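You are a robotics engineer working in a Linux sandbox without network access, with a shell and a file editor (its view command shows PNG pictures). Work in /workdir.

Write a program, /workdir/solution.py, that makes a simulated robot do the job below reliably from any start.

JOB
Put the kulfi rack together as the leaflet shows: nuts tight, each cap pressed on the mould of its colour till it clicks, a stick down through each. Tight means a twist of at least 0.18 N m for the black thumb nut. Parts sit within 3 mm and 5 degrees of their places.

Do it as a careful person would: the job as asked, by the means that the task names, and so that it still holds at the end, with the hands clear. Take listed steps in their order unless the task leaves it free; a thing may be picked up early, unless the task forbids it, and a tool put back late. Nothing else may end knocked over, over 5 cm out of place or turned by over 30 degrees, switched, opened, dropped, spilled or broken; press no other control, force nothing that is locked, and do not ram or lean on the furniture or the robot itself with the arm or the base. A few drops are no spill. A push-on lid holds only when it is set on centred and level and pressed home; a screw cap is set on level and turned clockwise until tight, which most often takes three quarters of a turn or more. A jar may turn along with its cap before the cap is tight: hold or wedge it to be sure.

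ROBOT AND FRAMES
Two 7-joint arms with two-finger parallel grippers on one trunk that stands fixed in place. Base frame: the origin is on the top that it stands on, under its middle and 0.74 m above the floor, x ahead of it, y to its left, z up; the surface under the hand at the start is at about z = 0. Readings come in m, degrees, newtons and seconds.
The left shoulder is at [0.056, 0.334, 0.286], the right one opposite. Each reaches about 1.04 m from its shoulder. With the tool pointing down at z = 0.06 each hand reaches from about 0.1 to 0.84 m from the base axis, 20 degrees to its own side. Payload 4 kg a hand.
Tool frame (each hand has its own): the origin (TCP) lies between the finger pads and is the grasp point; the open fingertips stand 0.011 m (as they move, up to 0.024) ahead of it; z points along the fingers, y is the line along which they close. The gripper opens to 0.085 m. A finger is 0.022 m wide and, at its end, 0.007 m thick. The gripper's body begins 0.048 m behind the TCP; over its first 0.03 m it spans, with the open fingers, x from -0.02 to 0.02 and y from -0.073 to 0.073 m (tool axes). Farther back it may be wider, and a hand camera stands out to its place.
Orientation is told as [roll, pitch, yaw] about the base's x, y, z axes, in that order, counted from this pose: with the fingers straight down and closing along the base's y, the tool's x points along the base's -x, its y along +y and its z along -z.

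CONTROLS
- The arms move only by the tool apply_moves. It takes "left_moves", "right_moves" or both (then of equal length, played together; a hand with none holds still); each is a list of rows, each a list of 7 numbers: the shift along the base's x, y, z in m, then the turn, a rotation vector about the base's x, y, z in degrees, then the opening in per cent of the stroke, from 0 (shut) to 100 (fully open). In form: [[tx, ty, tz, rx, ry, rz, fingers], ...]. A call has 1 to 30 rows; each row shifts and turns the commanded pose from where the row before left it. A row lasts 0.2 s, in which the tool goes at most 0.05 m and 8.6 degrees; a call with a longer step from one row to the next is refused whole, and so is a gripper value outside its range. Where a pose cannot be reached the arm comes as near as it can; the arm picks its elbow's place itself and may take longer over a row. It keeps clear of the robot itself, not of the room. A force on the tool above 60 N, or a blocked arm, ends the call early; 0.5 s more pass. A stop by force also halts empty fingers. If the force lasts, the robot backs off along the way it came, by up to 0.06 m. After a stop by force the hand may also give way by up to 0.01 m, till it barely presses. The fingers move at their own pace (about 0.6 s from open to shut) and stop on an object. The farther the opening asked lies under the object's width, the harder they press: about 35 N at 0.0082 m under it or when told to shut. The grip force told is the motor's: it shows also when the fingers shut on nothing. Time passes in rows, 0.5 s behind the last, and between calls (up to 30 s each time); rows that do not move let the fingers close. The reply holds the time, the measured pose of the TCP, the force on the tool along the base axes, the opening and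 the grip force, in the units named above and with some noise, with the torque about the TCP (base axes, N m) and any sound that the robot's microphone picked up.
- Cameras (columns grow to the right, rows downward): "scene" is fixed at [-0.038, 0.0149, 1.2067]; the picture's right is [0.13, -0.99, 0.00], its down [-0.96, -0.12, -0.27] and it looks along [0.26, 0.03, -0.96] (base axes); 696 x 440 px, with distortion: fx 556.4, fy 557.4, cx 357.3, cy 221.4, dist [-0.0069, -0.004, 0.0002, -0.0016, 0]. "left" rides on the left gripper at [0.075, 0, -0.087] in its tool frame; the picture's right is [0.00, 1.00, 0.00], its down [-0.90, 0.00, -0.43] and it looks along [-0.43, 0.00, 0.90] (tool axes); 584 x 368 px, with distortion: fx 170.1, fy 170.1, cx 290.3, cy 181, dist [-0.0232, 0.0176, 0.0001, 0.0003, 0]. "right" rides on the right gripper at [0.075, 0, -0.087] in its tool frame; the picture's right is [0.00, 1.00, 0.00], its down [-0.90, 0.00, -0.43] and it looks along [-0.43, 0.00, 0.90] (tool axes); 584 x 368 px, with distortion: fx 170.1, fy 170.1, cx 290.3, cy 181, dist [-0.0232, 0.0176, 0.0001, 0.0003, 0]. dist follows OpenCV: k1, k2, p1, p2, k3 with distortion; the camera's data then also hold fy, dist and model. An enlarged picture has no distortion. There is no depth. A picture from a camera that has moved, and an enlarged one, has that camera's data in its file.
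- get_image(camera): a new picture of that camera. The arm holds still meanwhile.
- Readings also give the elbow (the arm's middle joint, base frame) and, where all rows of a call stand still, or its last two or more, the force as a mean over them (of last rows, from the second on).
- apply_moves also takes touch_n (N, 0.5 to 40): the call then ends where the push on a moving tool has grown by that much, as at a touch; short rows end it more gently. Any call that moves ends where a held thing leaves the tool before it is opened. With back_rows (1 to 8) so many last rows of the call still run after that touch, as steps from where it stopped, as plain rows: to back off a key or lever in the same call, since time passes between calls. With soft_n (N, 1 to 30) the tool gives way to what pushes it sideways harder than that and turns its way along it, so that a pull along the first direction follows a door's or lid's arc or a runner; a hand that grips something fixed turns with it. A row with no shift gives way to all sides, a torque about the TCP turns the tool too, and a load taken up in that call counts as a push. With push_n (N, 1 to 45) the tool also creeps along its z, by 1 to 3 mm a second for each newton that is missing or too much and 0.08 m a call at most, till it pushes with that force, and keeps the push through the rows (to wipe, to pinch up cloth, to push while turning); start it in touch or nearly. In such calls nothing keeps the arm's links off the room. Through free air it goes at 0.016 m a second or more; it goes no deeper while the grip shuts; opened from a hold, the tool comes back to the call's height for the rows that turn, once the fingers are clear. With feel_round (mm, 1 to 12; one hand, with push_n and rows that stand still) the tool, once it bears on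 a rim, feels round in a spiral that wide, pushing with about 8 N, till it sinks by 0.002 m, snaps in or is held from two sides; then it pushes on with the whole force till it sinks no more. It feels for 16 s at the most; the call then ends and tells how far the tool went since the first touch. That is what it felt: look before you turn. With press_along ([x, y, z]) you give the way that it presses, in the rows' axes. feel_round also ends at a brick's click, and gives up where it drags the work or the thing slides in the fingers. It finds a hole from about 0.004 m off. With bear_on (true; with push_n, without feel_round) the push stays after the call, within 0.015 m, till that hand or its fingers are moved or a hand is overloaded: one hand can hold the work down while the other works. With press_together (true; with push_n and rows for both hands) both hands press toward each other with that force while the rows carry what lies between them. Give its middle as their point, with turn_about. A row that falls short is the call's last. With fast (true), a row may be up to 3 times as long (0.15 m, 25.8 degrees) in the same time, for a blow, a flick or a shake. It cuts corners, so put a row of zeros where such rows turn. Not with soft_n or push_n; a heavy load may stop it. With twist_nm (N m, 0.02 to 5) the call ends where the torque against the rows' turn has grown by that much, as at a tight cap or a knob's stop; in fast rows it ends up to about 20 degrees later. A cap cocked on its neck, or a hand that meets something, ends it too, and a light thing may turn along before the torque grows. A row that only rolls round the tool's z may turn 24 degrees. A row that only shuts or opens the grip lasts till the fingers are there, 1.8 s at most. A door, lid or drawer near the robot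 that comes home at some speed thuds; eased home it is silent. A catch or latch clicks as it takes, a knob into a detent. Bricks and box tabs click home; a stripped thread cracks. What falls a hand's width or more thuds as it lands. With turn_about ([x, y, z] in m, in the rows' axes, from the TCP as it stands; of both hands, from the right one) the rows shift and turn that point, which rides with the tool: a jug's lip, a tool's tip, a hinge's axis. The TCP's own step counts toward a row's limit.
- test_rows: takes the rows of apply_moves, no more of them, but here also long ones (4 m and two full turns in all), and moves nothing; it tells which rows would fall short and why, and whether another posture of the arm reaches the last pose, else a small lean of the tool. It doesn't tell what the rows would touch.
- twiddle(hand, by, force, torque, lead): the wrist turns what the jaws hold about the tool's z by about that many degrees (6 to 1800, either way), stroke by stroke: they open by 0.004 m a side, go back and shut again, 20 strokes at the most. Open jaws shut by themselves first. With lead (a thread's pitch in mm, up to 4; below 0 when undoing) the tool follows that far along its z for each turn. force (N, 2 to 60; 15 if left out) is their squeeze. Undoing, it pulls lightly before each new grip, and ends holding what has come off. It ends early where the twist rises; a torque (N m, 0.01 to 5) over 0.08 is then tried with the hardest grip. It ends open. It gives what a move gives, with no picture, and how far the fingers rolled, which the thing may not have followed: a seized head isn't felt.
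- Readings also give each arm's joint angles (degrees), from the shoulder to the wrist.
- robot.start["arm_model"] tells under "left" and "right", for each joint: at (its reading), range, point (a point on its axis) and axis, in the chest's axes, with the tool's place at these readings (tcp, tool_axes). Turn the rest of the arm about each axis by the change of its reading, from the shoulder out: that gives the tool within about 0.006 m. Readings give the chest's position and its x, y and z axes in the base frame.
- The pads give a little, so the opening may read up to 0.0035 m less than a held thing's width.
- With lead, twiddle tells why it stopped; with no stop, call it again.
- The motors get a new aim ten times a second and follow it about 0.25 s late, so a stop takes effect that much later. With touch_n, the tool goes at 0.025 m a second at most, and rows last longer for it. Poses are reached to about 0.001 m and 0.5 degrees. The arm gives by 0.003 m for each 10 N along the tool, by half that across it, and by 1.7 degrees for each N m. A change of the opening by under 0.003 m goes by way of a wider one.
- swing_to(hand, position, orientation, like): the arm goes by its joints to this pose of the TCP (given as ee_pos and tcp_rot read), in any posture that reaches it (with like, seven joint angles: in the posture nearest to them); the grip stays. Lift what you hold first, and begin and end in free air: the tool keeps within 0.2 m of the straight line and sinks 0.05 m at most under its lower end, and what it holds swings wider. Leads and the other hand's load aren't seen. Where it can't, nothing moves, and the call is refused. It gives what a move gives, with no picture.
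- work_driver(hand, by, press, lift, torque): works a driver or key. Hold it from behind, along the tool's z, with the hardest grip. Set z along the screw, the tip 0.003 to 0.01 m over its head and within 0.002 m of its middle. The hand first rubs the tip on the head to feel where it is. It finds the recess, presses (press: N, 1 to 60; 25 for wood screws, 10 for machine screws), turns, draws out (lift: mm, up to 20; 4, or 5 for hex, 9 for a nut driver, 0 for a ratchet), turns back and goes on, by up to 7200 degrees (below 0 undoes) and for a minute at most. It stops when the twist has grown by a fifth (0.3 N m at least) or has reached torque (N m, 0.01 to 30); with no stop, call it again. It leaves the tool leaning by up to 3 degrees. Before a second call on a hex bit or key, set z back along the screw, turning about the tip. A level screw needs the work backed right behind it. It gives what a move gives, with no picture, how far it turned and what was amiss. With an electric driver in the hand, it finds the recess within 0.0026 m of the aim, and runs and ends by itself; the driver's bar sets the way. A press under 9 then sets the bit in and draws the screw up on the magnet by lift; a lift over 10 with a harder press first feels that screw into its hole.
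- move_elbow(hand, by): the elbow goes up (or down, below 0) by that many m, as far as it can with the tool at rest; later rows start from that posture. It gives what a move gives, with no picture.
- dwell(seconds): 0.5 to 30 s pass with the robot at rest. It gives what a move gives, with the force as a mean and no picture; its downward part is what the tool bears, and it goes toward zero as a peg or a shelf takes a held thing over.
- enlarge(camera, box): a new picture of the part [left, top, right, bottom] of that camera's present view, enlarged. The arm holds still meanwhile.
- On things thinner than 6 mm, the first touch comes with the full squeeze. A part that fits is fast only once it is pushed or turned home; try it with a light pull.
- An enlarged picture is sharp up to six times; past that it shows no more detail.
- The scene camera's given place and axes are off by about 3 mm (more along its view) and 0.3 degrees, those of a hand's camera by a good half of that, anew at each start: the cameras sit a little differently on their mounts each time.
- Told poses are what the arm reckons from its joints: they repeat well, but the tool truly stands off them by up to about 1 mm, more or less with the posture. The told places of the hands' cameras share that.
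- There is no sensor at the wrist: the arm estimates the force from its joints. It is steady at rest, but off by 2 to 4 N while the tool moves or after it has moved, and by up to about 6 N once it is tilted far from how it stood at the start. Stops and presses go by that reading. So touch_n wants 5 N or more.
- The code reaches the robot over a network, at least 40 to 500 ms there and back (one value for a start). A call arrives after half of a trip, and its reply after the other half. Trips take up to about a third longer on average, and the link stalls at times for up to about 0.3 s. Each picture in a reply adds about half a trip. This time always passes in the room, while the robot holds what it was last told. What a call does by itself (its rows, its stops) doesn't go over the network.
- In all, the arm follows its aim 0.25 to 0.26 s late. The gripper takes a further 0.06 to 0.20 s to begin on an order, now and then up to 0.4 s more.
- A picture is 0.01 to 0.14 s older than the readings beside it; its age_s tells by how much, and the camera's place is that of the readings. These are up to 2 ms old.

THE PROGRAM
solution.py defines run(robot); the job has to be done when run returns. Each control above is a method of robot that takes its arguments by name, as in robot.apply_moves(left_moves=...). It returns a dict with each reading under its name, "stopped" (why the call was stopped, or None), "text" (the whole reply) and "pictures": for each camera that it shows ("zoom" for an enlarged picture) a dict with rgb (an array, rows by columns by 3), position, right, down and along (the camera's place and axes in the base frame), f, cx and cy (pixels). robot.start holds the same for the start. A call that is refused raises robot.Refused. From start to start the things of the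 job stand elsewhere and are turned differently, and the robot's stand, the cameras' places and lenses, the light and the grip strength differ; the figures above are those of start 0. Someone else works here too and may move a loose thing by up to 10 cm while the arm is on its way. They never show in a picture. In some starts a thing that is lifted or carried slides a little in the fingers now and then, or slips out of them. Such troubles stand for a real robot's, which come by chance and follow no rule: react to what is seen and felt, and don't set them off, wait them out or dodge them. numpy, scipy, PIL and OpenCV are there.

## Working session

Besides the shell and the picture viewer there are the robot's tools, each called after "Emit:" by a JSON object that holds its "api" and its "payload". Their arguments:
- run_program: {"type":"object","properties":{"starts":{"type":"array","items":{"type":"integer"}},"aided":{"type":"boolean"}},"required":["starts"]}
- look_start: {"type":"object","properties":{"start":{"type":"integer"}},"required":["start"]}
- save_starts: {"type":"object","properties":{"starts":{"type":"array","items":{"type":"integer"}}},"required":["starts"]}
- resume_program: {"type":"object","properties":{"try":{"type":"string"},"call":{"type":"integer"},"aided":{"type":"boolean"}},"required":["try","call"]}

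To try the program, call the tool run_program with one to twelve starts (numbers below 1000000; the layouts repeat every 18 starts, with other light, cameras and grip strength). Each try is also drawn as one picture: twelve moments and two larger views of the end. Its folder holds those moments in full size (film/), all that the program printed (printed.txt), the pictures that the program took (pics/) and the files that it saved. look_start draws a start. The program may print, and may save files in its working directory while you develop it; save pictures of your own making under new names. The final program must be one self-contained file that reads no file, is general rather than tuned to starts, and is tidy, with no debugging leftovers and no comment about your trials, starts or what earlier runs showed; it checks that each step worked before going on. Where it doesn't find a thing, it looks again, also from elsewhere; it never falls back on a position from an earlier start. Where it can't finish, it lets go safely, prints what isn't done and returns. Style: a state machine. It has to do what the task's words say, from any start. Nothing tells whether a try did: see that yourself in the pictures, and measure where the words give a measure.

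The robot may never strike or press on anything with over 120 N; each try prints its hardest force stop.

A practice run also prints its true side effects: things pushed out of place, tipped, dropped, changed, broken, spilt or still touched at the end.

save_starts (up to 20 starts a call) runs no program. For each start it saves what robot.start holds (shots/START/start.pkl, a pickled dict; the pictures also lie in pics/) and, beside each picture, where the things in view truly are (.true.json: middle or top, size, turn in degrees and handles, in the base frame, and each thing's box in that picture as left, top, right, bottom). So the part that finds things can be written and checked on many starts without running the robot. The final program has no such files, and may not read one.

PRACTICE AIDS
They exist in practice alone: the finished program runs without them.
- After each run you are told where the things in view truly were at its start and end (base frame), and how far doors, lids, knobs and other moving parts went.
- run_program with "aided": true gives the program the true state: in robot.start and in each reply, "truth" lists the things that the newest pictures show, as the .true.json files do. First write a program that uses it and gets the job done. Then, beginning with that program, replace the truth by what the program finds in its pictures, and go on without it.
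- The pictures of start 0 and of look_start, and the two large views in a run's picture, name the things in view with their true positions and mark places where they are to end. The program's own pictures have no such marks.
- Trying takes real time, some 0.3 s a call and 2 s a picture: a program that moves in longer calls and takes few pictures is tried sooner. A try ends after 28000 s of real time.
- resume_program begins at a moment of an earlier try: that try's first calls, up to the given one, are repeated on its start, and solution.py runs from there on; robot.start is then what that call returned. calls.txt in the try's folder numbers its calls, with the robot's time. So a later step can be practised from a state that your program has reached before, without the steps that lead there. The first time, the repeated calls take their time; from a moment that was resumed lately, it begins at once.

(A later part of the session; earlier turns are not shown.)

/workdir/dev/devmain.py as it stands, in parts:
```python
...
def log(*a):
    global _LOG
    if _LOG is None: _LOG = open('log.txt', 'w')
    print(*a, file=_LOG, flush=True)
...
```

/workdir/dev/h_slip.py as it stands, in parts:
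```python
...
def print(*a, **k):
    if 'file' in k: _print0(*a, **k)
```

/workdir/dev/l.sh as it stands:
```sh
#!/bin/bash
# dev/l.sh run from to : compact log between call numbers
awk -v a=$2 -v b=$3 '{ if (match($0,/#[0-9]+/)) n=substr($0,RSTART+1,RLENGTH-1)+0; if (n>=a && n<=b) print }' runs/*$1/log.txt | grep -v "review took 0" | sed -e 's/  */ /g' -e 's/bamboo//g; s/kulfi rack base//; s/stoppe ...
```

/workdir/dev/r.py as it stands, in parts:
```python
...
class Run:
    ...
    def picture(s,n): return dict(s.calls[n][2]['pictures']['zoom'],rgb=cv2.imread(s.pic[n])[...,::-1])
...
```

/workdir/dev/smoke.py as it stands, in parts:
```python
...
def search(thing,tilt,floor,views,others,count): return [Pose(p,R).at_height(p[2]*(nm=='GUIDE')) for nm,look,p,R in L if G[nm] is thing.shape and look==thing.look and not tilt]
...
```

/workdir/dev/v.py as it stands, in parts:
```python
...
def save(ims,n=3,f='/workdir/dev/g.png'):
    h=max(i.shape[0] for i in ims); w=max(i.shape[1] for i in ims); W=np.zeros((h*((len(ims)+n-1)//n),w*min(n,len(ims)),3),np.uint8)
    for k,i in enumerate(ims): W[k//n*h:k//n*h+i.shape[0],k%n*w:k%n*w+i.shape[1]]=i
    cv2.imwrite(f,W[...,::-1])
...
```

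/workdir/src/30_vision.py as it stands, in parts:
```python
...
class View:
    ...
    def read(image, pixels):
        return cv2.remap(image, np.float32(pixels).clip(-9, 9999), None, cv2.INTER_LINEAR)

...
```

Emit:
{"api": "run_program", "payload": {"starts": [18,19,20,25,26,28,31,32], "aided": true}}

```text
start 18: the program ran to its end; ended at 1905 s after 1036 calls; force stops 0; side effects: none; picture: runs/031_start18/film.png
truly, at the start (base frame, m): kulfi rack base middle [0.194, -0.028, 0.031], turned -66.0 degrees; holed guide middle [0.275, -0.35, 0.022], turned -90.0 degrees; pink kulfi mould middle [0.378, 0.309, 0.039], turned 41.0 degrees; bamboo stick middle [0.349, -0.24, 0.069], turned -90.0 degrees; green kulfi mould middle [0.491, 0.211, 0.035], turned -60.0 degrees; bamboo stick middle [0.349, -0.28, 0.069], turned -90.0 degrees; orange kulfi mould middle [0.32, 0.174, 0.039], turned -134.0 degrees; bamboo stick middle [0.353, -0.32, 0.069], turned -90.0 degrees; blue kulfi mould middle [0.509, 0.343, 0.035], turned 102.0 degrees; bamboo stick middle [0.349, -0.36, 0.069], turned -90.0 degrees; black thumb nut middle [0.49, -0.551, 0.009], turned 94.0 degrees; black thumb nut middle [0.161, -0.285, 0.009], turned -124.0 degrees; pink mould cap middle [0.196, 0.457, 0.012], turned 95.0 degrees; green mould cap middle [0.351, 0.036, 0.012], turned -75.0 degrees; orange mould cap middle [0.16, 0.162, 0.012], turned -178.0 degrees; blue mould cap middle [0.146, 0.271, 0.012], turned 78.0 degrees
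truly, at the end (base frame, m): kulfi rack base middle [0.195, -0.028, 0.031], turned -66.0 degrees; holed guide middle [0.196, -0.028, 0.051], turned -66.0 degrees; pink kulfi mould middle [0.161, 0.051, 0.043], turned -163.0 degrees; bamboo stick middle [0.235, -0.048, 0.01], turned 19.0 degrees; green kulfi mould middle [0.184, -0.002, 0.043], turned 48.0 degrees; orange kulfi mould middle [0.208, -0.055, 0.043], turned -168.0 degrees; bamboo stick middle [0.384, -0.057, 0.002], turned -45.0 degrees; blue kulfi mould middle [0.231, -0.107, 0.043], turned -147.0 degrees; bamboo stick middle [0.349, -0.36, 0.069], turned -90.0 degrees; black thumb nut middle [0.246, -0.143, 0.068], turned 75.0 degrees; black thumb nut middle [0.145, 0.086, 0.068], turned 88.0 degrees; pink mould cap middle [0.161, 0.051, 0.082], turned 177.0 degrees; green mould cap middle [0.275, 0.04, 0.012], turned -59.0 degrees; orange mould cap middle [0.208, -0.055, 0.082], turned 177.0 degrees; blue mould cap middle [0.23, -0.098, 0.092], turned 163.0 degrees; folded yellow t-shirt middle [0.183, -0.759, 0.03], turned -89.0 degrees
first nut carry 69 [ 277 -165    9] t0 OK@113
second nut carry 126 [ 468 -519    9] t0 OK@170
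pink mould grasp 186 [409 286  26] t75 OK@246
green mould grasp 261 [507 241  19] t82 OK@305
blue mould carry 344 [446 124  19] t82 OK@414
pink cap carry 429 [163 237  18] t15 OK@467
green cap carry 482 [273  44  12] t180 FAIL@611
orange cap grasp 623 [160 161  12] t0 OK@661
blue cap carry 677 [230 -98  92] t5 FAIL@742
stick for the pink cap carry 758 [235 -48  10] t90 OK@855
stick for the orange cap carry 869 [235 -48  10] t90 FAIL@1034
t 1904.4 calls 1036 cpu 443

start 19: the program ran to its end; ended at 1963 s after 1081 calls; force stops 0; side effects: none; picture: runs/031_start19/film.png
truly, at the start (base frame, m): kulfi rack base middle [0.387, 0.063, 0.031], turned 92.0 degrees; holed guide middle [0.267, -0.255, 0.022], turned -90.0 degrees; pink kulfi mould middle [0.317, 0.47, 0.039], turned -119.0 degrees; bamboo stick middle [0.342, -0.145, 0.069], turned -90.0 degrees; green kulfi mould middle [0.143, 0.389, 0.035], turned 10.0 degrees; bamboo stick middle [0.342, -0.185, 0.069], turned -90.0 degrees; orange kulfi mould middle [0.282, 0.199, 0.035], turned -111.0 degrees; bamboo stick middle [0.345, -0.226, 0.069], turned -90.0 degrees; blue kulfi mould middle [0.171, 0.304, 0.035], turned 13.0 degrees; bamboo stick middle [0.341, -0.265, 0.069], turned -90.0 degrees; black thumb nut middle [0.393, -0.258, 0.013], turned 92.0 degrees; black thumb nut middle [0.501, -0.286, 0.009], turned 9.0 degrees; pink mould cap middle [0.186, 0.211, 0.012], turned 94.0 degrees; green mould cap middle [0.178, 0.532, 0.012], turned -45.0 degrees; orange mould cap middle [0.558, 0.509, 0.012], turned 19.0 degrees; blue mould cap middle [0.236, 0.084, 0.012], turned 125.0 degrees
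truly, at the end (base frame, m): 
first nut carry 78 [ 300 -141   17] t90 OK@122
second nut carry 162 [ 252 -129   17] t90 FAIL@233
pink mould grasp 244 [295 416  23] t82 OK@290
green mould grasp 306 [141 386  35] t0 OK@338
blue mould carry 382 [279 199  19] t82 OK@425
pink cap carry 441 [456 163  12] t180 OK@523
green cap carry 535 [233 176  15] t144 FAIL@649
orange cap grasp 661 None OK@688
blue cap grasp 699 None OK@734
stick for the pink cap carry 753 None OK@789
stick for the orange cap carry 810 None FAIL@922
stick for the blue cap carry 939 None FAIL@1077
t 1962.5 calls 1081 cpu 447

start 20: the program ran to its end; ended at 1120 s after 663 calls; force stops 0; side effects: none; picture: runs/031_start20/film.png
truly, at the start (base frame, m): kulfi rack base middle [0.303, -0.084, 0.031], turned -93.0 degrees; holed guide middle [0.215, -0.399, 0.022], turned -95.0 degrees; pink kulfi mould middle [0.351, 0.238, 0.039], turned 32.0 degrees; bamboo stick middle [0.298, -0.295, 0.069], turned -95.0 degrees; green kulfi mould middle [0.462, 0.182, 0.035], turned -173.0 degrees; bamboo stick middle [0.295, -0.335, 0.069], turned -95.0 degrees; orange kulfi mould middle [0.201, -0.022, 0.035], turned -121.0 degrees; bamboo stick middle [0.295, -0.376, 0.069], turned -95.0 degrees; blue kulfi mould middle [0.113, 0.131, 0.035], turned 171.0 degrees; bamboo stick middle [0.288, -0.415, 0.069], turned -95.0 degrees; black thumb nut middle [0.294, -0.526, 0.013], turned 28.0 degrees; black thumb nut middle [0.457, -0.492, 0.009], turned -179.0 degrees; pink mould cap middle [0.072, 0.224, 0.012], turned 21.0 degrees; green mould cap middle [0.237, 0.195, 0.016], turned -149.0 degrees; orange mould cap middle [0.24, 0.421, 0.012], turned -57.0 degrees; blue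 mould cap middle [0.55, 0.268, 0.012], turned -37.0 degrees
truly, at the end (base frame, m): kulfi rack base middle [0.304, -0.084, 0.031], turned -93.0 degrees; holed guide middle [0.305, -0.084, 0.051], turned -93.0 degrees; pink kulfi mould middle [0.407, 0.25, 0.026], turned 116.0 degrees; bamboo stick middle [0.304, -0.113, 0.077], turned -103.0 degrees; green kulfi mould middle [0.307, -0.054, 0.043], turned 119.0 degrees; bamboo stick middle [0.294, -0.334, 0.069], turned -95.0 degrees; orange kulfi mould middle [0.303, -0.113, 0.043], turned -121.0 degrees; bamboo stick middle [0.291, -0.377, 0.069], turned -95.0 degrees; blue kulfi mould middle [0.094, -0.029, 0.019], turned -55.0 degrees; bamboo stick middle [0.288, -0.415, 0.069], turned -95.0 degrees; black thumb nut middle [0.298, -0.209, 0.068], turned -6.0 degrees; black thumb nut middle [0.31, 0.041, 0.072], turned 29.0 degrees; pink mould cap middle [0.072, 0.224, 0.012], turned 21.0 degrees; green mould cap middle [0.19, 0.024, 0.012], turned -32.0 degrees; orange mould cap middle [0.303, -0.113, 0.082], turned -68.0 degrees; blue mould cap middle [0.55, 0.268, 0.012], turned -37.0 degrees
first nut carry 76 [ 409 -192    9] t180 OK@121
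second nut carry 137 [ 294 -495   13] t0 OK@184
pink mould grasp 199 [407 248  26] t96 FAIL@261
green mould grasp 276 [416 182  25] t69 OK@321
blue mould carry 357 [ 94 -29  19] t82 FAIL@407
green cap carry 422 [197  24  12] t180 FAIL@547
orange cap carry 560 [301  -6  65] t0 OK@601
stick for the orange cap grasp 616 [ 299 -297   69] t2 OK@661
t 1119.5 calls 663 cpu 207

start 25: the program ran to its end; ended at 1286 s after 749 calls; force stops 0; side effects: none; picture: runs/031_start25/film.png
truly, at the start (base frame, m): kulfi rack base middle [0.374, -0.128, 0.031], turned -75.0 degrees; holed guide middle [0.275, -0.45, 0.022], turned -90.0 degrees; pink kulfi mould middle [0.281, 0.121, 0.039], turned 9.0 degrees; bamboo stick middle [0.349, -0.34, 0.069], turned -90.0 degrees; green kulfi mould middle [0.11, 0.146, 0.035], turned 27.0 degrees; bamboo stick middle [0.349, -0.38, 0.069], turned -90.0 degrees; orange kulfi mould middle [0.415, 0.288, 0.039], turned 141.0 degrees; bamboo stick middle [0.353, -0.42, 0.069], turned -90.0 degrees; blue kulfi mould middle [0.248, -0.016, 0.035], turned -42.0 degrees; bamboo stick middle [0.349, -0.459, 0.069], turned -90.0 degrees; black thumb nut middle [0.194, -0.361, 0.009], turned -173.0 degrees; black thumb nut middle [0.556, -0.464, 0.009], turned 118.0 degrees; pink mould cap middle [0.292, 0.22, 0.016], turned -90.0 degrees; green mould cap middle [0.417, 0.398, 0.012], turned -105.0 degrees; orange mould cap middle [0.292, 0.29, 0.016], turned -90.0 degrees; blue mould cap middle [0.215, 0.345, 0.012], turned -29.0 degrees
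truly, at the end (base frame, m): kulfi rack base middle [0.374, -0.128, 0.031], turned -75.0 degrees; holed guide middle [0.375, -0.128, 0.051], turned -75.0 degrees; pink kulfi mould middle [0.353, -0.044, 0.043], turned 6.0 degrees; bamboo stick middle [0.353, -0.045, 0.077], turned 178.0 degrees; green kulfi mould middle [0.368, -0.101, 0.043], turned 23.0 degrees; bamboo stick middle [0.367, -0.101, 0.077], turned -94.0 degrees; orange kulfi mould middle [0.415, 0.005, 0.02], turned 98.0 degrees; bamboo stick middle [0.351, -0.42, 0.069], turned -90.0 degrees; blue kulfi mould middle [0.179, -0.06, 0.035], turned 101.0 degrees; bamboo stick middle [0.349, -0.459, 0.069], turned -90.0 degrees; black thumb nut middle [0.402, -0.21, 0.021], turned -152.0 degrees; black thumb nut middle [0.342, -0.007, 0.068], turned -23.0 degrees; pink mould cap middle [0.353, -0.044, 0.082], turned -105.0 degrees; green mould cap middle [0.368, -0.101, 0.082], turned -139.0 degrees; orange mould cap middle [0.292, 0.29, 0.016], turned -90.0 degrees; blue mould cap middle [0.215, 0.345, 0.012], turned -29.0 degrees
first nut carry 75 [ 402 -213   21] t90 OK@124
green mould grasp 219 [112 145  35] t0 OK@256
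orange mould carry 273 [415   6  20] t78 FAIL@333
blue mould grasp 345 [248 -18  35] t0 FAIL@503
pink cap carry 522 [322  85  16] t0 OK@566
green cap carry 579 [399 263  16] t0 OK@618
stick for the pink cap carry 632 [ 291 -192    2] t90 OK@685
stick for the green cap grasp 704 [ 348 -379   69] t3 OK@747
t 1286.2 calls 749 cpu 195

start 26: the program ran to its end; ended at 1863 s after 909 calls; force stops 0; side effects: none; picture: runs/031_start26/film.png
truly, at the start (base frame, m): kulfi rack base middle [0.359, -0.12, 0.031], turned -91.0 degrees; holed guide middle [0.272, -0.46, 0.022], turned -87.0 degrees; pink kulfi mould middle [0.456, 0.274, 0.035], turned 119.0 degrees; bamboo stick middle [0.341, -0.346, 0.069], turned -87.0 degrees; green kulfi mould middle [0.413, 0.086, 0.039], turned 31.0 degrees; bamboo stick middle [0.345, -0.386, 0.069], turned -87.0 degrees; orange kulfi mould middle [0.241, -0.107, 0.035], turned 67.0 degrees; bamboo stick middle [0.348, -0.427, 0.069], turned -87.0 degrees; blue kulfi mould middle [0.47, 0.19, 0.035], turned -15.0 degrees; bamboo stick middle [0.35, -0.467, 0.069], turned -87.0 degrees; black thumb nut middle [0.572, -0.523, 0.009], turned -95.0 degrees; black thumb nut middle [0.422, -0.522, 0.013], turned -154.0 degrees; pink mould cap middle [0.292, 0.22, 0.016], turned -90.0 degrees; green mould cap middle [0.295, 0.129, 0.016], turned 113.0 degrees; orange mould cap middle [0.196, 0.38, 0.012], turned 169.0 degrees; blue mould cap middle [0.107, 0.216, 0.012], turned 38.0 degrees
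truly, at the end (base frame, m): kulfi rack base middle [0.359, -0.119, 0.031], turned -91.0 degrees; holed guide middle [0.362, -0.12, 0.058], turned -92.0 degrees; pink kulfi mould middle [0.365, -0.032, 0.05], turned 24.0 degrees; bamboo stick middle [0.303, -0.27, 0.01], turned -136.0 degrees; green kulfi mould middle [0.363, -0.09, 0.047], turned 28.0 degrees; bamboo stick middle [0.362, -0.15, 0.077], turned -27.0 degrees; orange kulfi mould middle [0.361, -0.148, 0.043], turned 80.0 degrees; bamboo stick middle [0.349, -0.427, 0.069], turned -87.0 degrees; blue kulfi mould middle [0.357, -0.207, 0.045], turned 126.0 degrees; bamboo stick middle [0.351, -0.467, 0.069], turned -87.0 degrees; black thumb nut middle [0.141, 0.057, 0.013], turned 178.0 degrees; black thumb nut middle [0.357, -0.244, 0.068], turned -125.0 degrees; pink mould cap middle [0.21, -0.062, 0.012], turned -164.0 degrees; green mould cap middle [0.179, -0.197, 0.015], turned -122.0 degrees; orange mould cap middle [0.361, -0.149, 0.082], turned 127.0 degrees; blue mould cap middle [0.353, -0.194, 0.094], turned 63.0 degrees
first nut carry 67 [ 413 -328   17] t90 FAIL@160
second nut carry 186 [ 306 -157   13] t90 OK@276
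pink mould grasp 290 [522 215  19] t82 OK@355
green mould grasp 370 [415  88  39] t0 OK@412
blue mould carry 455 [464 -20  19] t82 OK@530
pink cap carry 543 [336  28  20] t151 FAIL@651
green cap carry 666 [357 -87  91] t12 FAIL@727
orange cap grasp 740 [197 380  12] t0 OK@772
blue cap carry 784 [ 352 -194   94] t2 FAIL@849
stick for the orange cap carry 864 [ 303 -270   10] t96 OK@908
t 1863.1 calls 909 cpu 503

start 28: the program ran to its end; ended at 1583 s after 897 calls; force stops 0; side effects: none; picture: runs/031_start28/film.png
truly, at the start (base frame, m): kulfi rack base middle [0.394, -0.136, 0.031], turned -96.0 degrees; holed guide middle [0.275, -0.45, 0.022], turned -90.0 degrees; pink kulfi mould middle [0.222, -0.039, 0.035], turned -38.0 degrees; bamboo stick middle [0.349, -0.339, 0.069], turned -90.0 degrees; green kulfi mould middle [0.386, 0.058, 0.039], turned -134.0 degrees; bamboo stick middle [0.349, -0.38, 0.069], turned -90.0 degrees; orange kulfi mould middle [0.459, 0.314, 0.035], turned -7.0 degrees; bamboo stick middle [0.35, -0.42, 0.069], turned -90.0 degrees; blue kulfi mould middle [0.491, 0.197, 0.035], turned -163.0 degrees; bamboo stick middle [0.349, -0.46, 0.069], turned -90.0 degrees; black thumb nut middle [0.396, -0.415, 0.013], turned -137.0 degrees; black thumb nut middle [0.505, -0.434, 0.009], turned 176.0 degrees; pink mould cap middle [0.317, 0.152, 0.016], turned 107.0 degrees; green mould cap middle [0.25, -0.229, 0.012], turned 85.0 degrees; orange mould cap middle [0.077, 0.101, 0.012], turned -42.0 degrees; blue mould cap middle [0.156, 0.299, 0.012], turned -154.0 degrees
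truly, at the end (base frame, m): kulfi rack base middle [0.394, -0.136, 0.031], turned -96.0 degrees; holed guide middle [0.395, -0.136, 0.051], turned -96.0 degrees; pink kulfi mould middle [0.404, -0.05, 0.043], turned -160.0 degrees; bamboo stick middle [0.391, -0.166, 0.077], turned -109.0 degrees; green kulfi mould middle [0.397, -0.107, 0.043], turned 153.0 degrees; bamboo stick middle [0.391, -0.161, 0.156], turned 108.0 degrees; orange kulfi mould middle [0.391, -0.165, 0.043], turned -77.0 degrees; bamboo stick middle [0.351, -0.42, 0.069], turned -90.0 degrees; blue kulfi mould middle [0.473, -0.025, 0.035], turned -180.0 degrees; bamboo stick middle [0.351, -0.46, 0.069], turned -90.0 degrees; black thumb nut middle [0.398, -0.008, 0.067], turned -42.0 degrees; black thumb nut middle [0.404, -0.258, 0.066], turned 72.0 degrees; pink mould cap middle [0.359, -0.075, 0.021], turned 142.0 degrees; green mould cap middle [0.398, -0.107, 0.083], turned 91.0 degrees; orange mould cap middle [0.391, -0.165, 0.082], turned -24.0 degrees; blue mould cap middle [0.156, 0.299, 0.012], turned -154.0 degrees
first nut carry 74 [ 311 -101    9] t180 OK@128
second nut carry 148 [ 619 -519    9] t180 OK@190
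pink mould grasp 201 [168  -2  19] t82 OK@249
green mould grasp 265 [380 112  23] t82 OK@313
blue mould carry 355 [473 -24  35] t40 FAIL@415
pink cap carry 428 [360 -76  21] t120 FAIL@489
green cap carry 506 [ 396 -108   83] t0 FAIL@569
orange cap grasp 582 [ 79 101  12] t0 OK@616
stick for the orange cap carry 631 [ 397 -153  145] t14 FAIL@897
t 1583.2 calls 897 cpu 477

start 31: the program ran to its end; ended at 1751 s after 915 calls; force stops 0; side effects: none; picture: runs/031_start31/film.png
truly, at the start (base frame, m): kulfi rack base middle [0.359, -0.13, 0.031], turned -90.0 degrees; holed guide middle [0.275, -0.45, 0.022], turned -90.0 degrees; pink kulfi mould middle [0.264, -0.075, 0.035], turned 131.0 degrees; bamboo stick middle [0.349, -0.34, 0.069], turned -90.0 degrees; green kulfi mould middle [0.551, 0.289, 0.035], turned -100.0 degrees; bamboo stick middle [0.349, -0.38, 0.069], turned -90.0 degrees; orange kulfi mould middle [0.419, 0.061, 0.039], turned 25.0 degrees; bamboo stick middle [0.35, -0.42, 0.069], turned -90.0 degrees; blue kulfi mould middle [0.309, 0.278, 0.039], turned -47.0 degrees; bamboo stick middle [0.349, -0.46, 0.069], turned -90.0 degrees; black thumb nut middle [0.272, -0.252, 0.009], turned 100.0 degrees; black thumb nut middle [0.457, -0.669, 0.009], turned 34.0 degrees; pink mould cap middle [0.12, 0.128, 0.012], turned -88.0 degrees; green mould cap middle [0.211, 0.006, 0.012], turned 12.0 degrees; orange mould cap middle [0.297, 0.101, 0.016], turned -10.0 degrees; blue mould cap middle [0.188, 0.361, 0.012], turned 50.0 degrees
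truly, at the end (base frame, m): kulfi rack base middle [0.359, -0.13, 0.031], turned -90.0 degrees; holed guide middle [0.36, -0.13, 0.051], turned -90.0 degrees; pink kulfi mould middle [0.055, -0.072, 0.019], turned -76.0 degrees; bamboo stick middle [0.36, -0.102, 0.077], turned -26.0 degrees; green kulfi mould middle [0.359, -0.102, 0.043], turned 139.0 degrees; bamboo stick middle [0.44, 0.451, 0.002], turned -180.0 degrees; orange kulfi mould middle [0.36, -0.159, 0.043], turned 27.0 degrees; bamboo stick middle [0.35, -0.42, 0.069], turned -90.0 degrees; blue kulfi mould middle [0.333, 0.046, 0.039], turned -35.0 degrees; bamboo stick middle [0.348, -0.459, 0.069], turned -90.0 degrees; black thumb nut middle [0.137, -0.057, 0.013], turned -55.0 degrees; black thumb nut middle [0.359, -0.005, 0.068], turned 80.0 degrees; pink mould cap middle [0.12, 0.128, 0.012], turned -88.0 degrees; green mould cap middle [0.36, -0.102, 0.082], turned 0.0 degrees; orange mould cap middle [0.36, -0.159, 0.082], turned 54.0 degrees; blue mould cap middle [0.188, 0.361, 0.012], turned 50.0 degrees
first nut carry 75 [ -21 -457   13] t90 OK@142
second nut carry 190 [  61 -703   13] t90 FAIL@270
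pink mould grasp 283 [ 290 -113   23] t74 FAIL@344
green mould grasp 356 [521 314  19] t82 OK@395
blue mould carry 435 [331  46  39] t39 FAIL@499
green cap carry 513 [306 -83  12] t180 OK@641
orange cap carry 658 [172 -92  12] t0 OK@702
stick for the green cap grasp 719 [ 349 -338   69] t2 OK@761
stick for the orange cap carry 776 [ 278 -203    7] t86 FAIL@914
t 1750.7 calls 915 cpu 592

start 32: the program ran to its end; ended at 1506 s after 792 calls; force stops 0; side effects: none; picture: runs/031_start32/film.png
truly, at the start (base frame, m): kulfi rack base middle [0.398, -0.144, 0.031], turned -89.0 degrees; holed guide middle [0.275, -0.45, 0.022], turned -90.0 degrees; pink kulfi mould middle [0.296, 0.168, 0.039], turned 140.0 degrees; bamboo stick middle [0.349, -0.34, 0.069], turned -90.0 degrees; green kulfi mould middle [0.397, 0.387, 0.035], turned 164.0 degrees; bamboo stick middle [0.349, -0.38, 0.069], turned -90.0 degrees; orange kulfi mould middle [0.141, 0.214, 0.035], turned 112.0 degrees; bamboo stick middle [0.35, -0.42, 0.069], turned -90.0 degrees; blue kulfi mould middle [0.378, 0.151, 0.039], turned -74.0 degrees; bamboo stick middle [0.349, -0.46, 0.069], turned -90.0 degrees; black thumb nut middle [0.499, -0.493, 0.009], turned 158.0 degrees; black thumb nut middle [0.483, -0.383, 0.009], turned -75.0 degrees; pink mould cap middle [0.285, -0.092, 0.012], turned -122.0 degrees; green mould cap middle [0.167, -0.239, 0.012], turned -127.0 degrees; orange mould cap middle [0.098, 0.117, 0.012], turned -144.0 degrees; blue mould cap middle [0.272, 0.393, 0.012], turned -104.0 degrees
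truly, at the end (base frame, m): kulfi rack base middle [0.396, -0.145, 0.031], turned -88.0 degrees; holed guide middle [0.397, -0.145, 0.051], turned -89.0 degrees; pink kulfi mould middle [0.394, -0.058, 0.043], turned 70.0 degrees; bamboo stick middle [0.324, -0.123, 0.002], turned 169.0 degrees; green kulfi mould middle [0.396, -0.115, 0.043], turned 103.0 degrees; bamboo stick middle [0.396, -0.115, 0.077], turned -37.0 degrees; orange kulfi mould middle [0.398, -0.174, 0.043], turned 107.0 degrees; bamboo stick middle [0.381, -0.329, 0.033], turned -53.0 degrees; blue kulfi mould middle [0.437, 0.015, 0.039], turned -160.0 degrees; bamboo stick middle [0.399, -0.174, 0.077], turned -76.0 degrees; black thumb nut middle [0.4, -0.27, 0.068], turned 138.0 degrees; black thumb nut middle [0.365, -0.115, 0.018], turned -48.0 degrees; pink mould cap middle [0.181, 0.069, 0.012], turned -4.0 degrees; green mould cap middle [0.396, -0.115, 0.082], turned -133.0 degrees; orange mould cap middle [0.398, -0.174, 0.082], turned -136.0 degrees; blue mould cap middle [0.272, 0.393, 0.012], turned -104.0 degrees
first nut carry 66 [ 478 -145    9] t180 OK@109
second nut carry 126 [ 473 -432    9] t0 OK@168
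pink mould grasp 184 [264  84  23] t82 OK@229
green mould grasp 245 [373 444  19] t82 OK@292
blue mould carry 338 [436  14  39] t168 FAIL@410
pink cap carry 424 [299 -46  15] t144 FAIL@566
green cap carry 580 [ 232 -133   12] t0 OK@624
orange cap grasp 636 [ 98 118  12] t0 OK@678
stick for the green cap carry 692 [ 324 -123    2] t90 OK@734
stick for the orange cap carry 749 [ 381 -329   33] t65 OK@791
t 1505.6 calls 792 cpu 348
```

```bash
cd /workdir
cat > dev/drops.py <<'E'
exec(open('/workdir/dev/r.py').read())
import re,ast
def drops(pat='031_*'):
    out=[]
    for d in sorted(glob.glob(f'/workdir/runs/{pat}')):
        r=None
        for l in open(d+'/log.txt'):
            if '** SLIP' in l: name=' '.join(l.split()[2:-3])
            if '** COLLECT' in l:
                m=re.search(r'COLLECT (\[.*?\]) (.*)',l); r=r or Run(d.split('/')[-1])
                out.append(dict(run=r,tag=d.split('start')[1],seat=name,ns=ast.literal_eval(m[1]),truth=ast.literal_eval(m[2])))
            if '** RESULT' in l and out:
                w=l.split(); out[-1]['result']=w[-1]; out[-1]['n0']=int([x for x in w if x.isdigit()][0])
    return out
E
cat > /tmp/a.py <<'E'
exec(open('/workdir/dev/drops.py').read())
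D=drops(); ims=[]
for i,d in enumerate(D):
    if d['ns'] and ('FAIL' in d['result'] or 'nut' in d['seat'] and d['truth']['tilt']):
        im=cv2.resize(d['run'].picture(d['ns'][0])['rgb'],(270,250),interpolation=cv2.INTER_AREA).copy()
        cv2.putText(im,f"{i} s{d['tag']} {d['seat'][:12]} t{d['truth']['tilt']} {d['result'][:2]}",(2,14),0,.45,(255,255,0)); ims.append(im)
save(ims,7); print(len(D),len(ims))
E
OMP_NUM_THREADS=1 python /tmp/a.py
```

```text
77 30
```

View /workdir/dev/g.png

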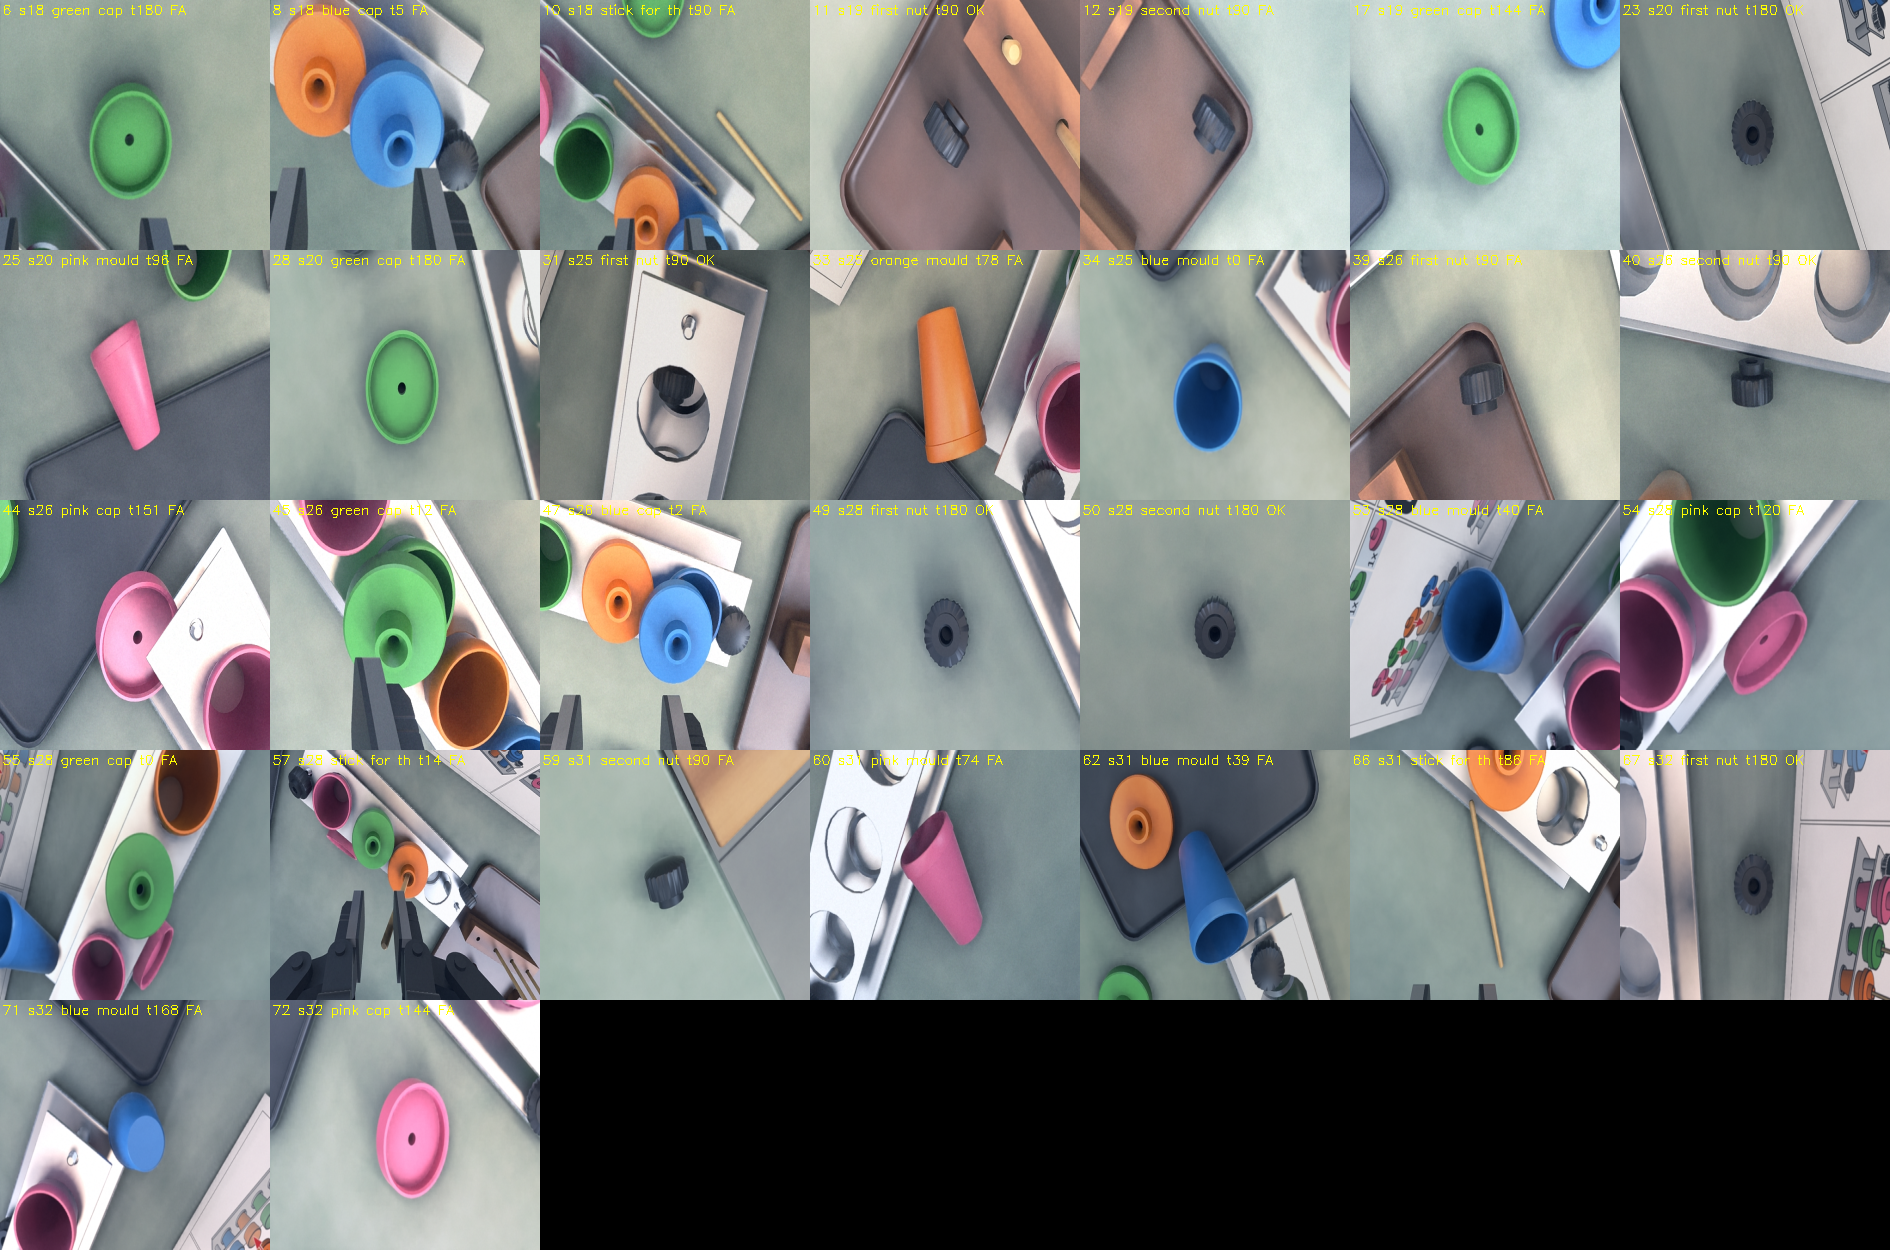

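```bash
cd /workdir && cat > dev/why.py <<'E'
exec(open('/workdir/dev/drops.py').read())
D=drops(sys.argv[1]+'_*')
for i,d in enumerate(D):
    if (str(i) in sys.argv[2:]) if sys.argv[2:] else 'FAIL' in d['result']:
        t=d['truth']; out=[]; n=0
        for l in open(d['run'].d+'/log.txt'):
            m=re.search(r'#(\d+)',l); n=int(m[1]) if m else n
            if d['n0']<n<int(d['result'].split('@')[1]):
                l=re.sub(r'\s+',' ',re.sub(r'\.\d*(?=[ \]])(?<! 0\.\d\d)','',l)).strip()
                if l.startswith('review') and 'took' not in l and d['seat'].split()[-1 if 'stick' not in d['seat'] else 0].upper() in l and (l.split()[2] in d['seat'] or 'black' in l or 'bamboo' in l) and not l.endswith('tilt 0') : out.append(' '.join(l.split()[3:]))
                if l.startswith('plan'): out.append('NOPLAN' if 'None' in l and 'spot' not in l else 'plan '+l.split()[2][0]+'/'.join(re.findall(r'tilt (\d+)',l)))
                if 'SETBACK' in l: out.append(f'!{n} '+l.split('SETBACK ')[1].split('{')[0].replace('the '+d['seat'],'it')[:60])
        out=[o for k,o in enumerate(out) if k==0 or o!=out[k-1]]
        print(i,'s'+d['tag'],d['seat'],t and (np.round(np.array(t['centre'])*1e3).astype(int).tolist(),t['tilt']),'::',' | '.join(out)[:520])
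E
OMP_NUM_THREADS=1 python dev/why.py 031
```

```text
6 s18 green cap ([273, 44, 12], 180) :: plan l180/179 | !511 the fingers met something over it  | plan r180/179 | !525 the fingers met something over it  | plan l178/179 | !540 the fingers met something over it  | plan r177/179 | !555 the fingers have missed it  | plan l177/174 | !575 the fingers have missed it  | plan l166/179 | !589 the fingers have missed it  | plan r178/179 | !607 the fingers have missed it 
8 s18 blue cap ([230, -98, 92], 5) :: NOPLAN | MISSING
10 s18 stick for the orange cap ([235, -48, 10], 90) :: NOPLAN | plan r169/99 | !900 the right arm was stopped: stopped in row 4 (right hand): th | [ 240 -173 2] yaw -110 tilt 90 s 0.76 | NOPLAN | plan l165/165/90 | NOPLAN | plan l155/115 | !947 the rack is not where it was expected  | !954 the rack is not where it was expected  | !961 the rack is not where it was expected  | !968 the rack is not where it was expected  | !975 the rack is not where it was expected  | !982 the rack is not where it was expected  | !989 the rack is not where it was expected  | !996 the rack
12 s19 second nut ([252, -129, 17], 90) :: plan r180/180 | !186 it is not where it was expected  | [ 249 -131 4 ] yaw 0 tilt 0 s 0.52 | plan l180/180 | !200 it is not where it was expected  | MISSING
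17 s19 green cap ([233, 176, 15], 144) :: plan r177/130/90 | !577 the spot on the table is not free  | plan l175/175/90 | [124 -32 24] yaw -22 tilt 141 s 0.62 | plan r138/170/90 | plan r150/120 | [252 176 0 ] yaw -0 tilt 0 s 0.71 | plan r180/179 | !629 the fingers met something over it  | plan l173/179 | !646 the fingers met something over it 
21 s19 stick for the orange cap None :: plan l160/110 | !834 the rack is not where it was expected  | !841 the rack is not where it was expected  | !848 the orange cap is not where it was expected  | !851 the left arm has no clear way  | !858 the rack is not where it was expected  | !866 the rack is not where it was expected  | !873 the rack is not where it was expected  | !876 the left arm has no clear way  | !884 the rack is not where it was expected  | !887 the left arm has no clear way  | !894 the rack is not where it was expected  | !902 the rack is
22 s19 stick for the blue cap None :: plan l159/110 | !963 the rack is not where it was expected  | !971 the rack is not where it was expected  | !979 the blue cap is not where it was expected  | !986 the rack is not where it was expected  | !995 the rack is not where it was expected  | !1004 the rack is not where it was expected  | !1011 the rack is not where it was expected  | !1019 the rack is not where it was expected  | !1028 the rack is not where it was expected  | !1035 the rack is not where it was expected  | !1043 the rack is not where it was 
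25 s20 pink mould ([407, 248, 26], 96) :: MISSING
27 s20 blue mould ([94, -29, 19], 82) :: NOPLAN
28 s20 green cap ([197, 24, 12], 180) :: plan l180/180 | !452 the fingers met something over it  | plan r176/180 | !466 the fingers met something over it  | plan l174/180 | !481 the fingers have missed it  | plan l179/180 | !493 the fingers have missed it  | plan r179/180 | !510 the fingers have missed it  | plan r179/180 | !524 the fingers have missed it  | plan l179/180 | !543 the fingers have missed it 
33 s25 orange mould ([415, 6, 20], 78) :: NOPLAN
34 s25 blue mould ([248, -18, 35], 0) :: plan l180/179 | !371 it is not where it was expected  | [265 -74 0] yaw 0 tilt 0 s 0.76 | plan r180/179 | !403 it does not go down into its seat  | !418 it does not go down into its seat  | !435 it does not go down into its seat  | plan l179/180 | !476 it does not go down into its seat  | !494 it does not go down into its seat 
39 s26 first nut ([413, -328, 17], 90) :: [ 416 -319 4 ] yaw 0 tilt 0 s 0.54 | plan r180/180 | !85 it is not where it was expected  | [ 428 -321 53 ] yaw 0 tilt 0 s 0.39 | plan r180/180/0 | !91 it is not where it was expected  | [ 416 -327 4 ] yaw 0 tilt 0 s 0.38 | plan l170/170/0 | !104 the fingers have missed it  | plan r180/180/0 | plan l179/180 | [166 -62 0 ] yaw -0 tilt 0 s 0.40 | plan l180/180 | !136 it is not where it was expected  | [ 1 13 0] yaw 0 tilt 0 s 0.52 | NOPLAN | plan r180/180/0
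44 s26 pink cap ([336, 28, 20], 151) :: plan l180/180 | !571 the fingers met something over it  | plan l180/180 | [333 30 24] yaw 0 tilt 180 s 0.79 | plan r140/130/90 | plan l130/140/0 | [357 443 24] yaw 0 tilt 180 s 0.78 | plan r135/135/90 | plan l160/110 | [131 -22 24] yaw -74 tilt 142 s 0.77 | plan l142/165/90
45 s26 green cap ([357, -87, 91], 12) :: NOPLAN | MISSING | [385 -52 32] yaw 173 tilt 142 s 0.56
47 s26 blue cap ([352, -194, 94], 2) :: NOPLAN | [ 332 -756 53] yaw 0 tilt 0 s 0.44 | plan r180/180 | MISSING
53 s28 blue mould ([473, -24, 35], 40) :: MISSING
54 s28 pink cap ([360, -76, 21], 120) :: MISSING
55 s28 green cap ([396, -108, 83], 0) :: NOPLAN | MISSING | [420 -74 8 ] yaw 0 tilt 0 s 0.64
57 s28 stick for the orange cap ([397, -153, 145], 14) :: plan r179/179 | MISSING | !671 it does not go down into its seat  | MISSING | !688 it does not go down into its seat  | MISSING | !703 it does not go down into its seat  | MISSING | !717 it does not go down into its seat  | MISSING | !731 it does not go down into its seat  | MISSING | !750 it does not go down into its seat  | MISSING | !764 it does not go down into its seat  | MISSING | !779 it does not go down into its seat  | MISSING | !794 it does not go down into its seat  | [ 379 -160 8 ] yaw 0 tilt 1 s 0.38 |
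59 s31 second nut ([61, -703, 13], 90) :: plan r180/180/0 | !207 it is not where it was expected  | [ 62 -703 -0 ] yaw -0 tilt 0 s 0.48 | plan r180/180/0 | plan l179/180 | !234 it is not where it was expected  | [143 -68 -0 ] yaw 0 tilt 0 s 0.48 | plan l180/180 | !240 it is not where it was expected  | [136 -72 12] yaw 33 tilt 90 s 0.57 | NOPLAN
60 s31 pink mould ([290, -113, 23], 74) :: NOPLAN
62 s31 blue mould ([331, 46, 39], 39) :: MISSING
66 s31 stick for the orange cap ([278, -203, 7], 86) :: plan l159/110 | !812 the rack is not where it was expected  | !819 the rack is not where it was expected  | !826 the rack is not where it was expected  | !833 the rack is not where it was expected  | !840 the rack is not where it was expected  | !847 the rack is not where it was expected  | !854 the rack is not where it was expected  | !861 the rack is not where it was expected  | !868 the rack is not where it was expected  | !875 the rack is not where it was expected  | !882 the rack is not where it was expected  
71 s32 blue mould ([436, 14, 39], 168) :: [433 6 70 ] yaw -0 tilt 180 s 0.48 | plan r140/122/82 | !364 the right arm has no clear way  | !368 the right arm fell short  | NOPLAN
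72 s32 pink cap ([299, -46, 15], 144) :: plan l180/179 | !452 the fingers met something over it  | plan r176/179 | !469 the fingers have missed it  | [289 -29 -0] yaw -0 tilt 0 s 0.57 | plan l180/179 | !484 the fingers met something over it  | plan r180/179 | !502 the fingers have missed it  | MISSING | [196 71 0 ] yaw 0 tilt 0 s 0.62 | plan l180/179 | !537 the fingers have missed it  | [181 67 24] yaw -0 tilt 180 s 0.77 | NOPLAN
```

```bash
cd /workdir && grep -h "SETBACK" runs/031_*/log.txt | grep -v practice | sed 's/{.*//; s/the \(pink\|green\|orange\|blue\|first\|second\) //; s/stopped in row [0-9]*//' | cut -c1-150 | sort | uniq -c | sort -rn; dev/l.sh 031_start31 808 820 150
```

```text
     48   !! SETBACK the rack is not where it was expected 
     14   !! SETBACK the stick for cap does not go down into its seat 
     13   !! SETBACK the fingers met something over cap 
     13   !! SETBACK the fingers have missed cap 
     13   !! SETBACK nut is not where it was expected 
      5   !! SETBACK the left arm has no clear way 
      5   !! SETBACK mould does not go down into its seat 
      3   !! SETBACK cap is not where it was expected 
      2   !! SETBACK the right arm was stopped:  (right hand): the held thing left the tool; the commanded pose is now the measured one 
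      2   !! SETBACK the right arm fell short 
      1   !! SETBACK the spot on the table is not free 
      1   !! SETBACK the right arm has no clear way 
      1   !! SETBACK the right arm did not settle 
      1   !! SETBACK the fingers have missed nut 
      1   !! SETBACK mould is not where it was expected 
[1646s #809] AIM stick for the orange cap
 #811 fit STICK  (0.5, 2.5, 0.5) s 0.47 n 194 d [-0.7 -1.2 -0. ] [ 449.9 -159.7 140.3] yaw -29.8 tilt 0.2 |  stick err [ 3. -2.8 -9.7] tilt 176
 #812 fit RACK bright (8, 8, 3) s 0.00 n 0 d [0. 0. 0.] [ 360.6 -129.7 -0.6] yaw -90.0 tilt 0.1 |  err [ 1.7 0.3 -0.3] tilt 0
 !! SETBACK the rack is not where it was expected {'left': [50.9, 35.3, -26.7, 123.0, 127.9, 64.3, 30.8], 'right': [-74.3, 15.9, -11.3, 103.2, 3.7, 61
[1647s #812] RECOVER stick for the orange cap
 #814 fit STICK  (0.5, 2.5, 0.5) s 0.43 n 191 d [0.2 0.4 0. ] [ 456.6 -163.5 178.6] yaw -29.8 tilt 4.1 |  stick err [ 5.5 -4.3 -9.6] tilt 176
[1649s #815] REDIRECT stick for the orange cap
[1649s #815] CARRY stick for the orange cap
[1653s #816] AIM stick for the orange cap
 #818 fit STICK  (0.5, 2.5, 0.5) s 0.53 n 193 d [-0. 0. -0.] [ 450.3 -159.4 142.3] yaw -29.5 tilt 0.2 |  stick err [ 4.6 -4.4 -9.7] tilt 172
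 #819 fit RACK bright (8, 8, 3) s 0.00 n 0 d [0. 0. 0.] [ 360.6 -129.7 -0.6] yaw -90.0 tilt 0.1 |  err [ 1.7 0.3 -0.3] tilt 0
 !! SETBACK the rack is not where it was expected {'left': [48.4, 32.5, -28.7, 120.5, 122.4, 57.4, 37.2], 'right': [-74.3, 15.9, -11.3, 103.2, 3.7, 61
[1655s #819] RECOVER stick for the orange cap
```

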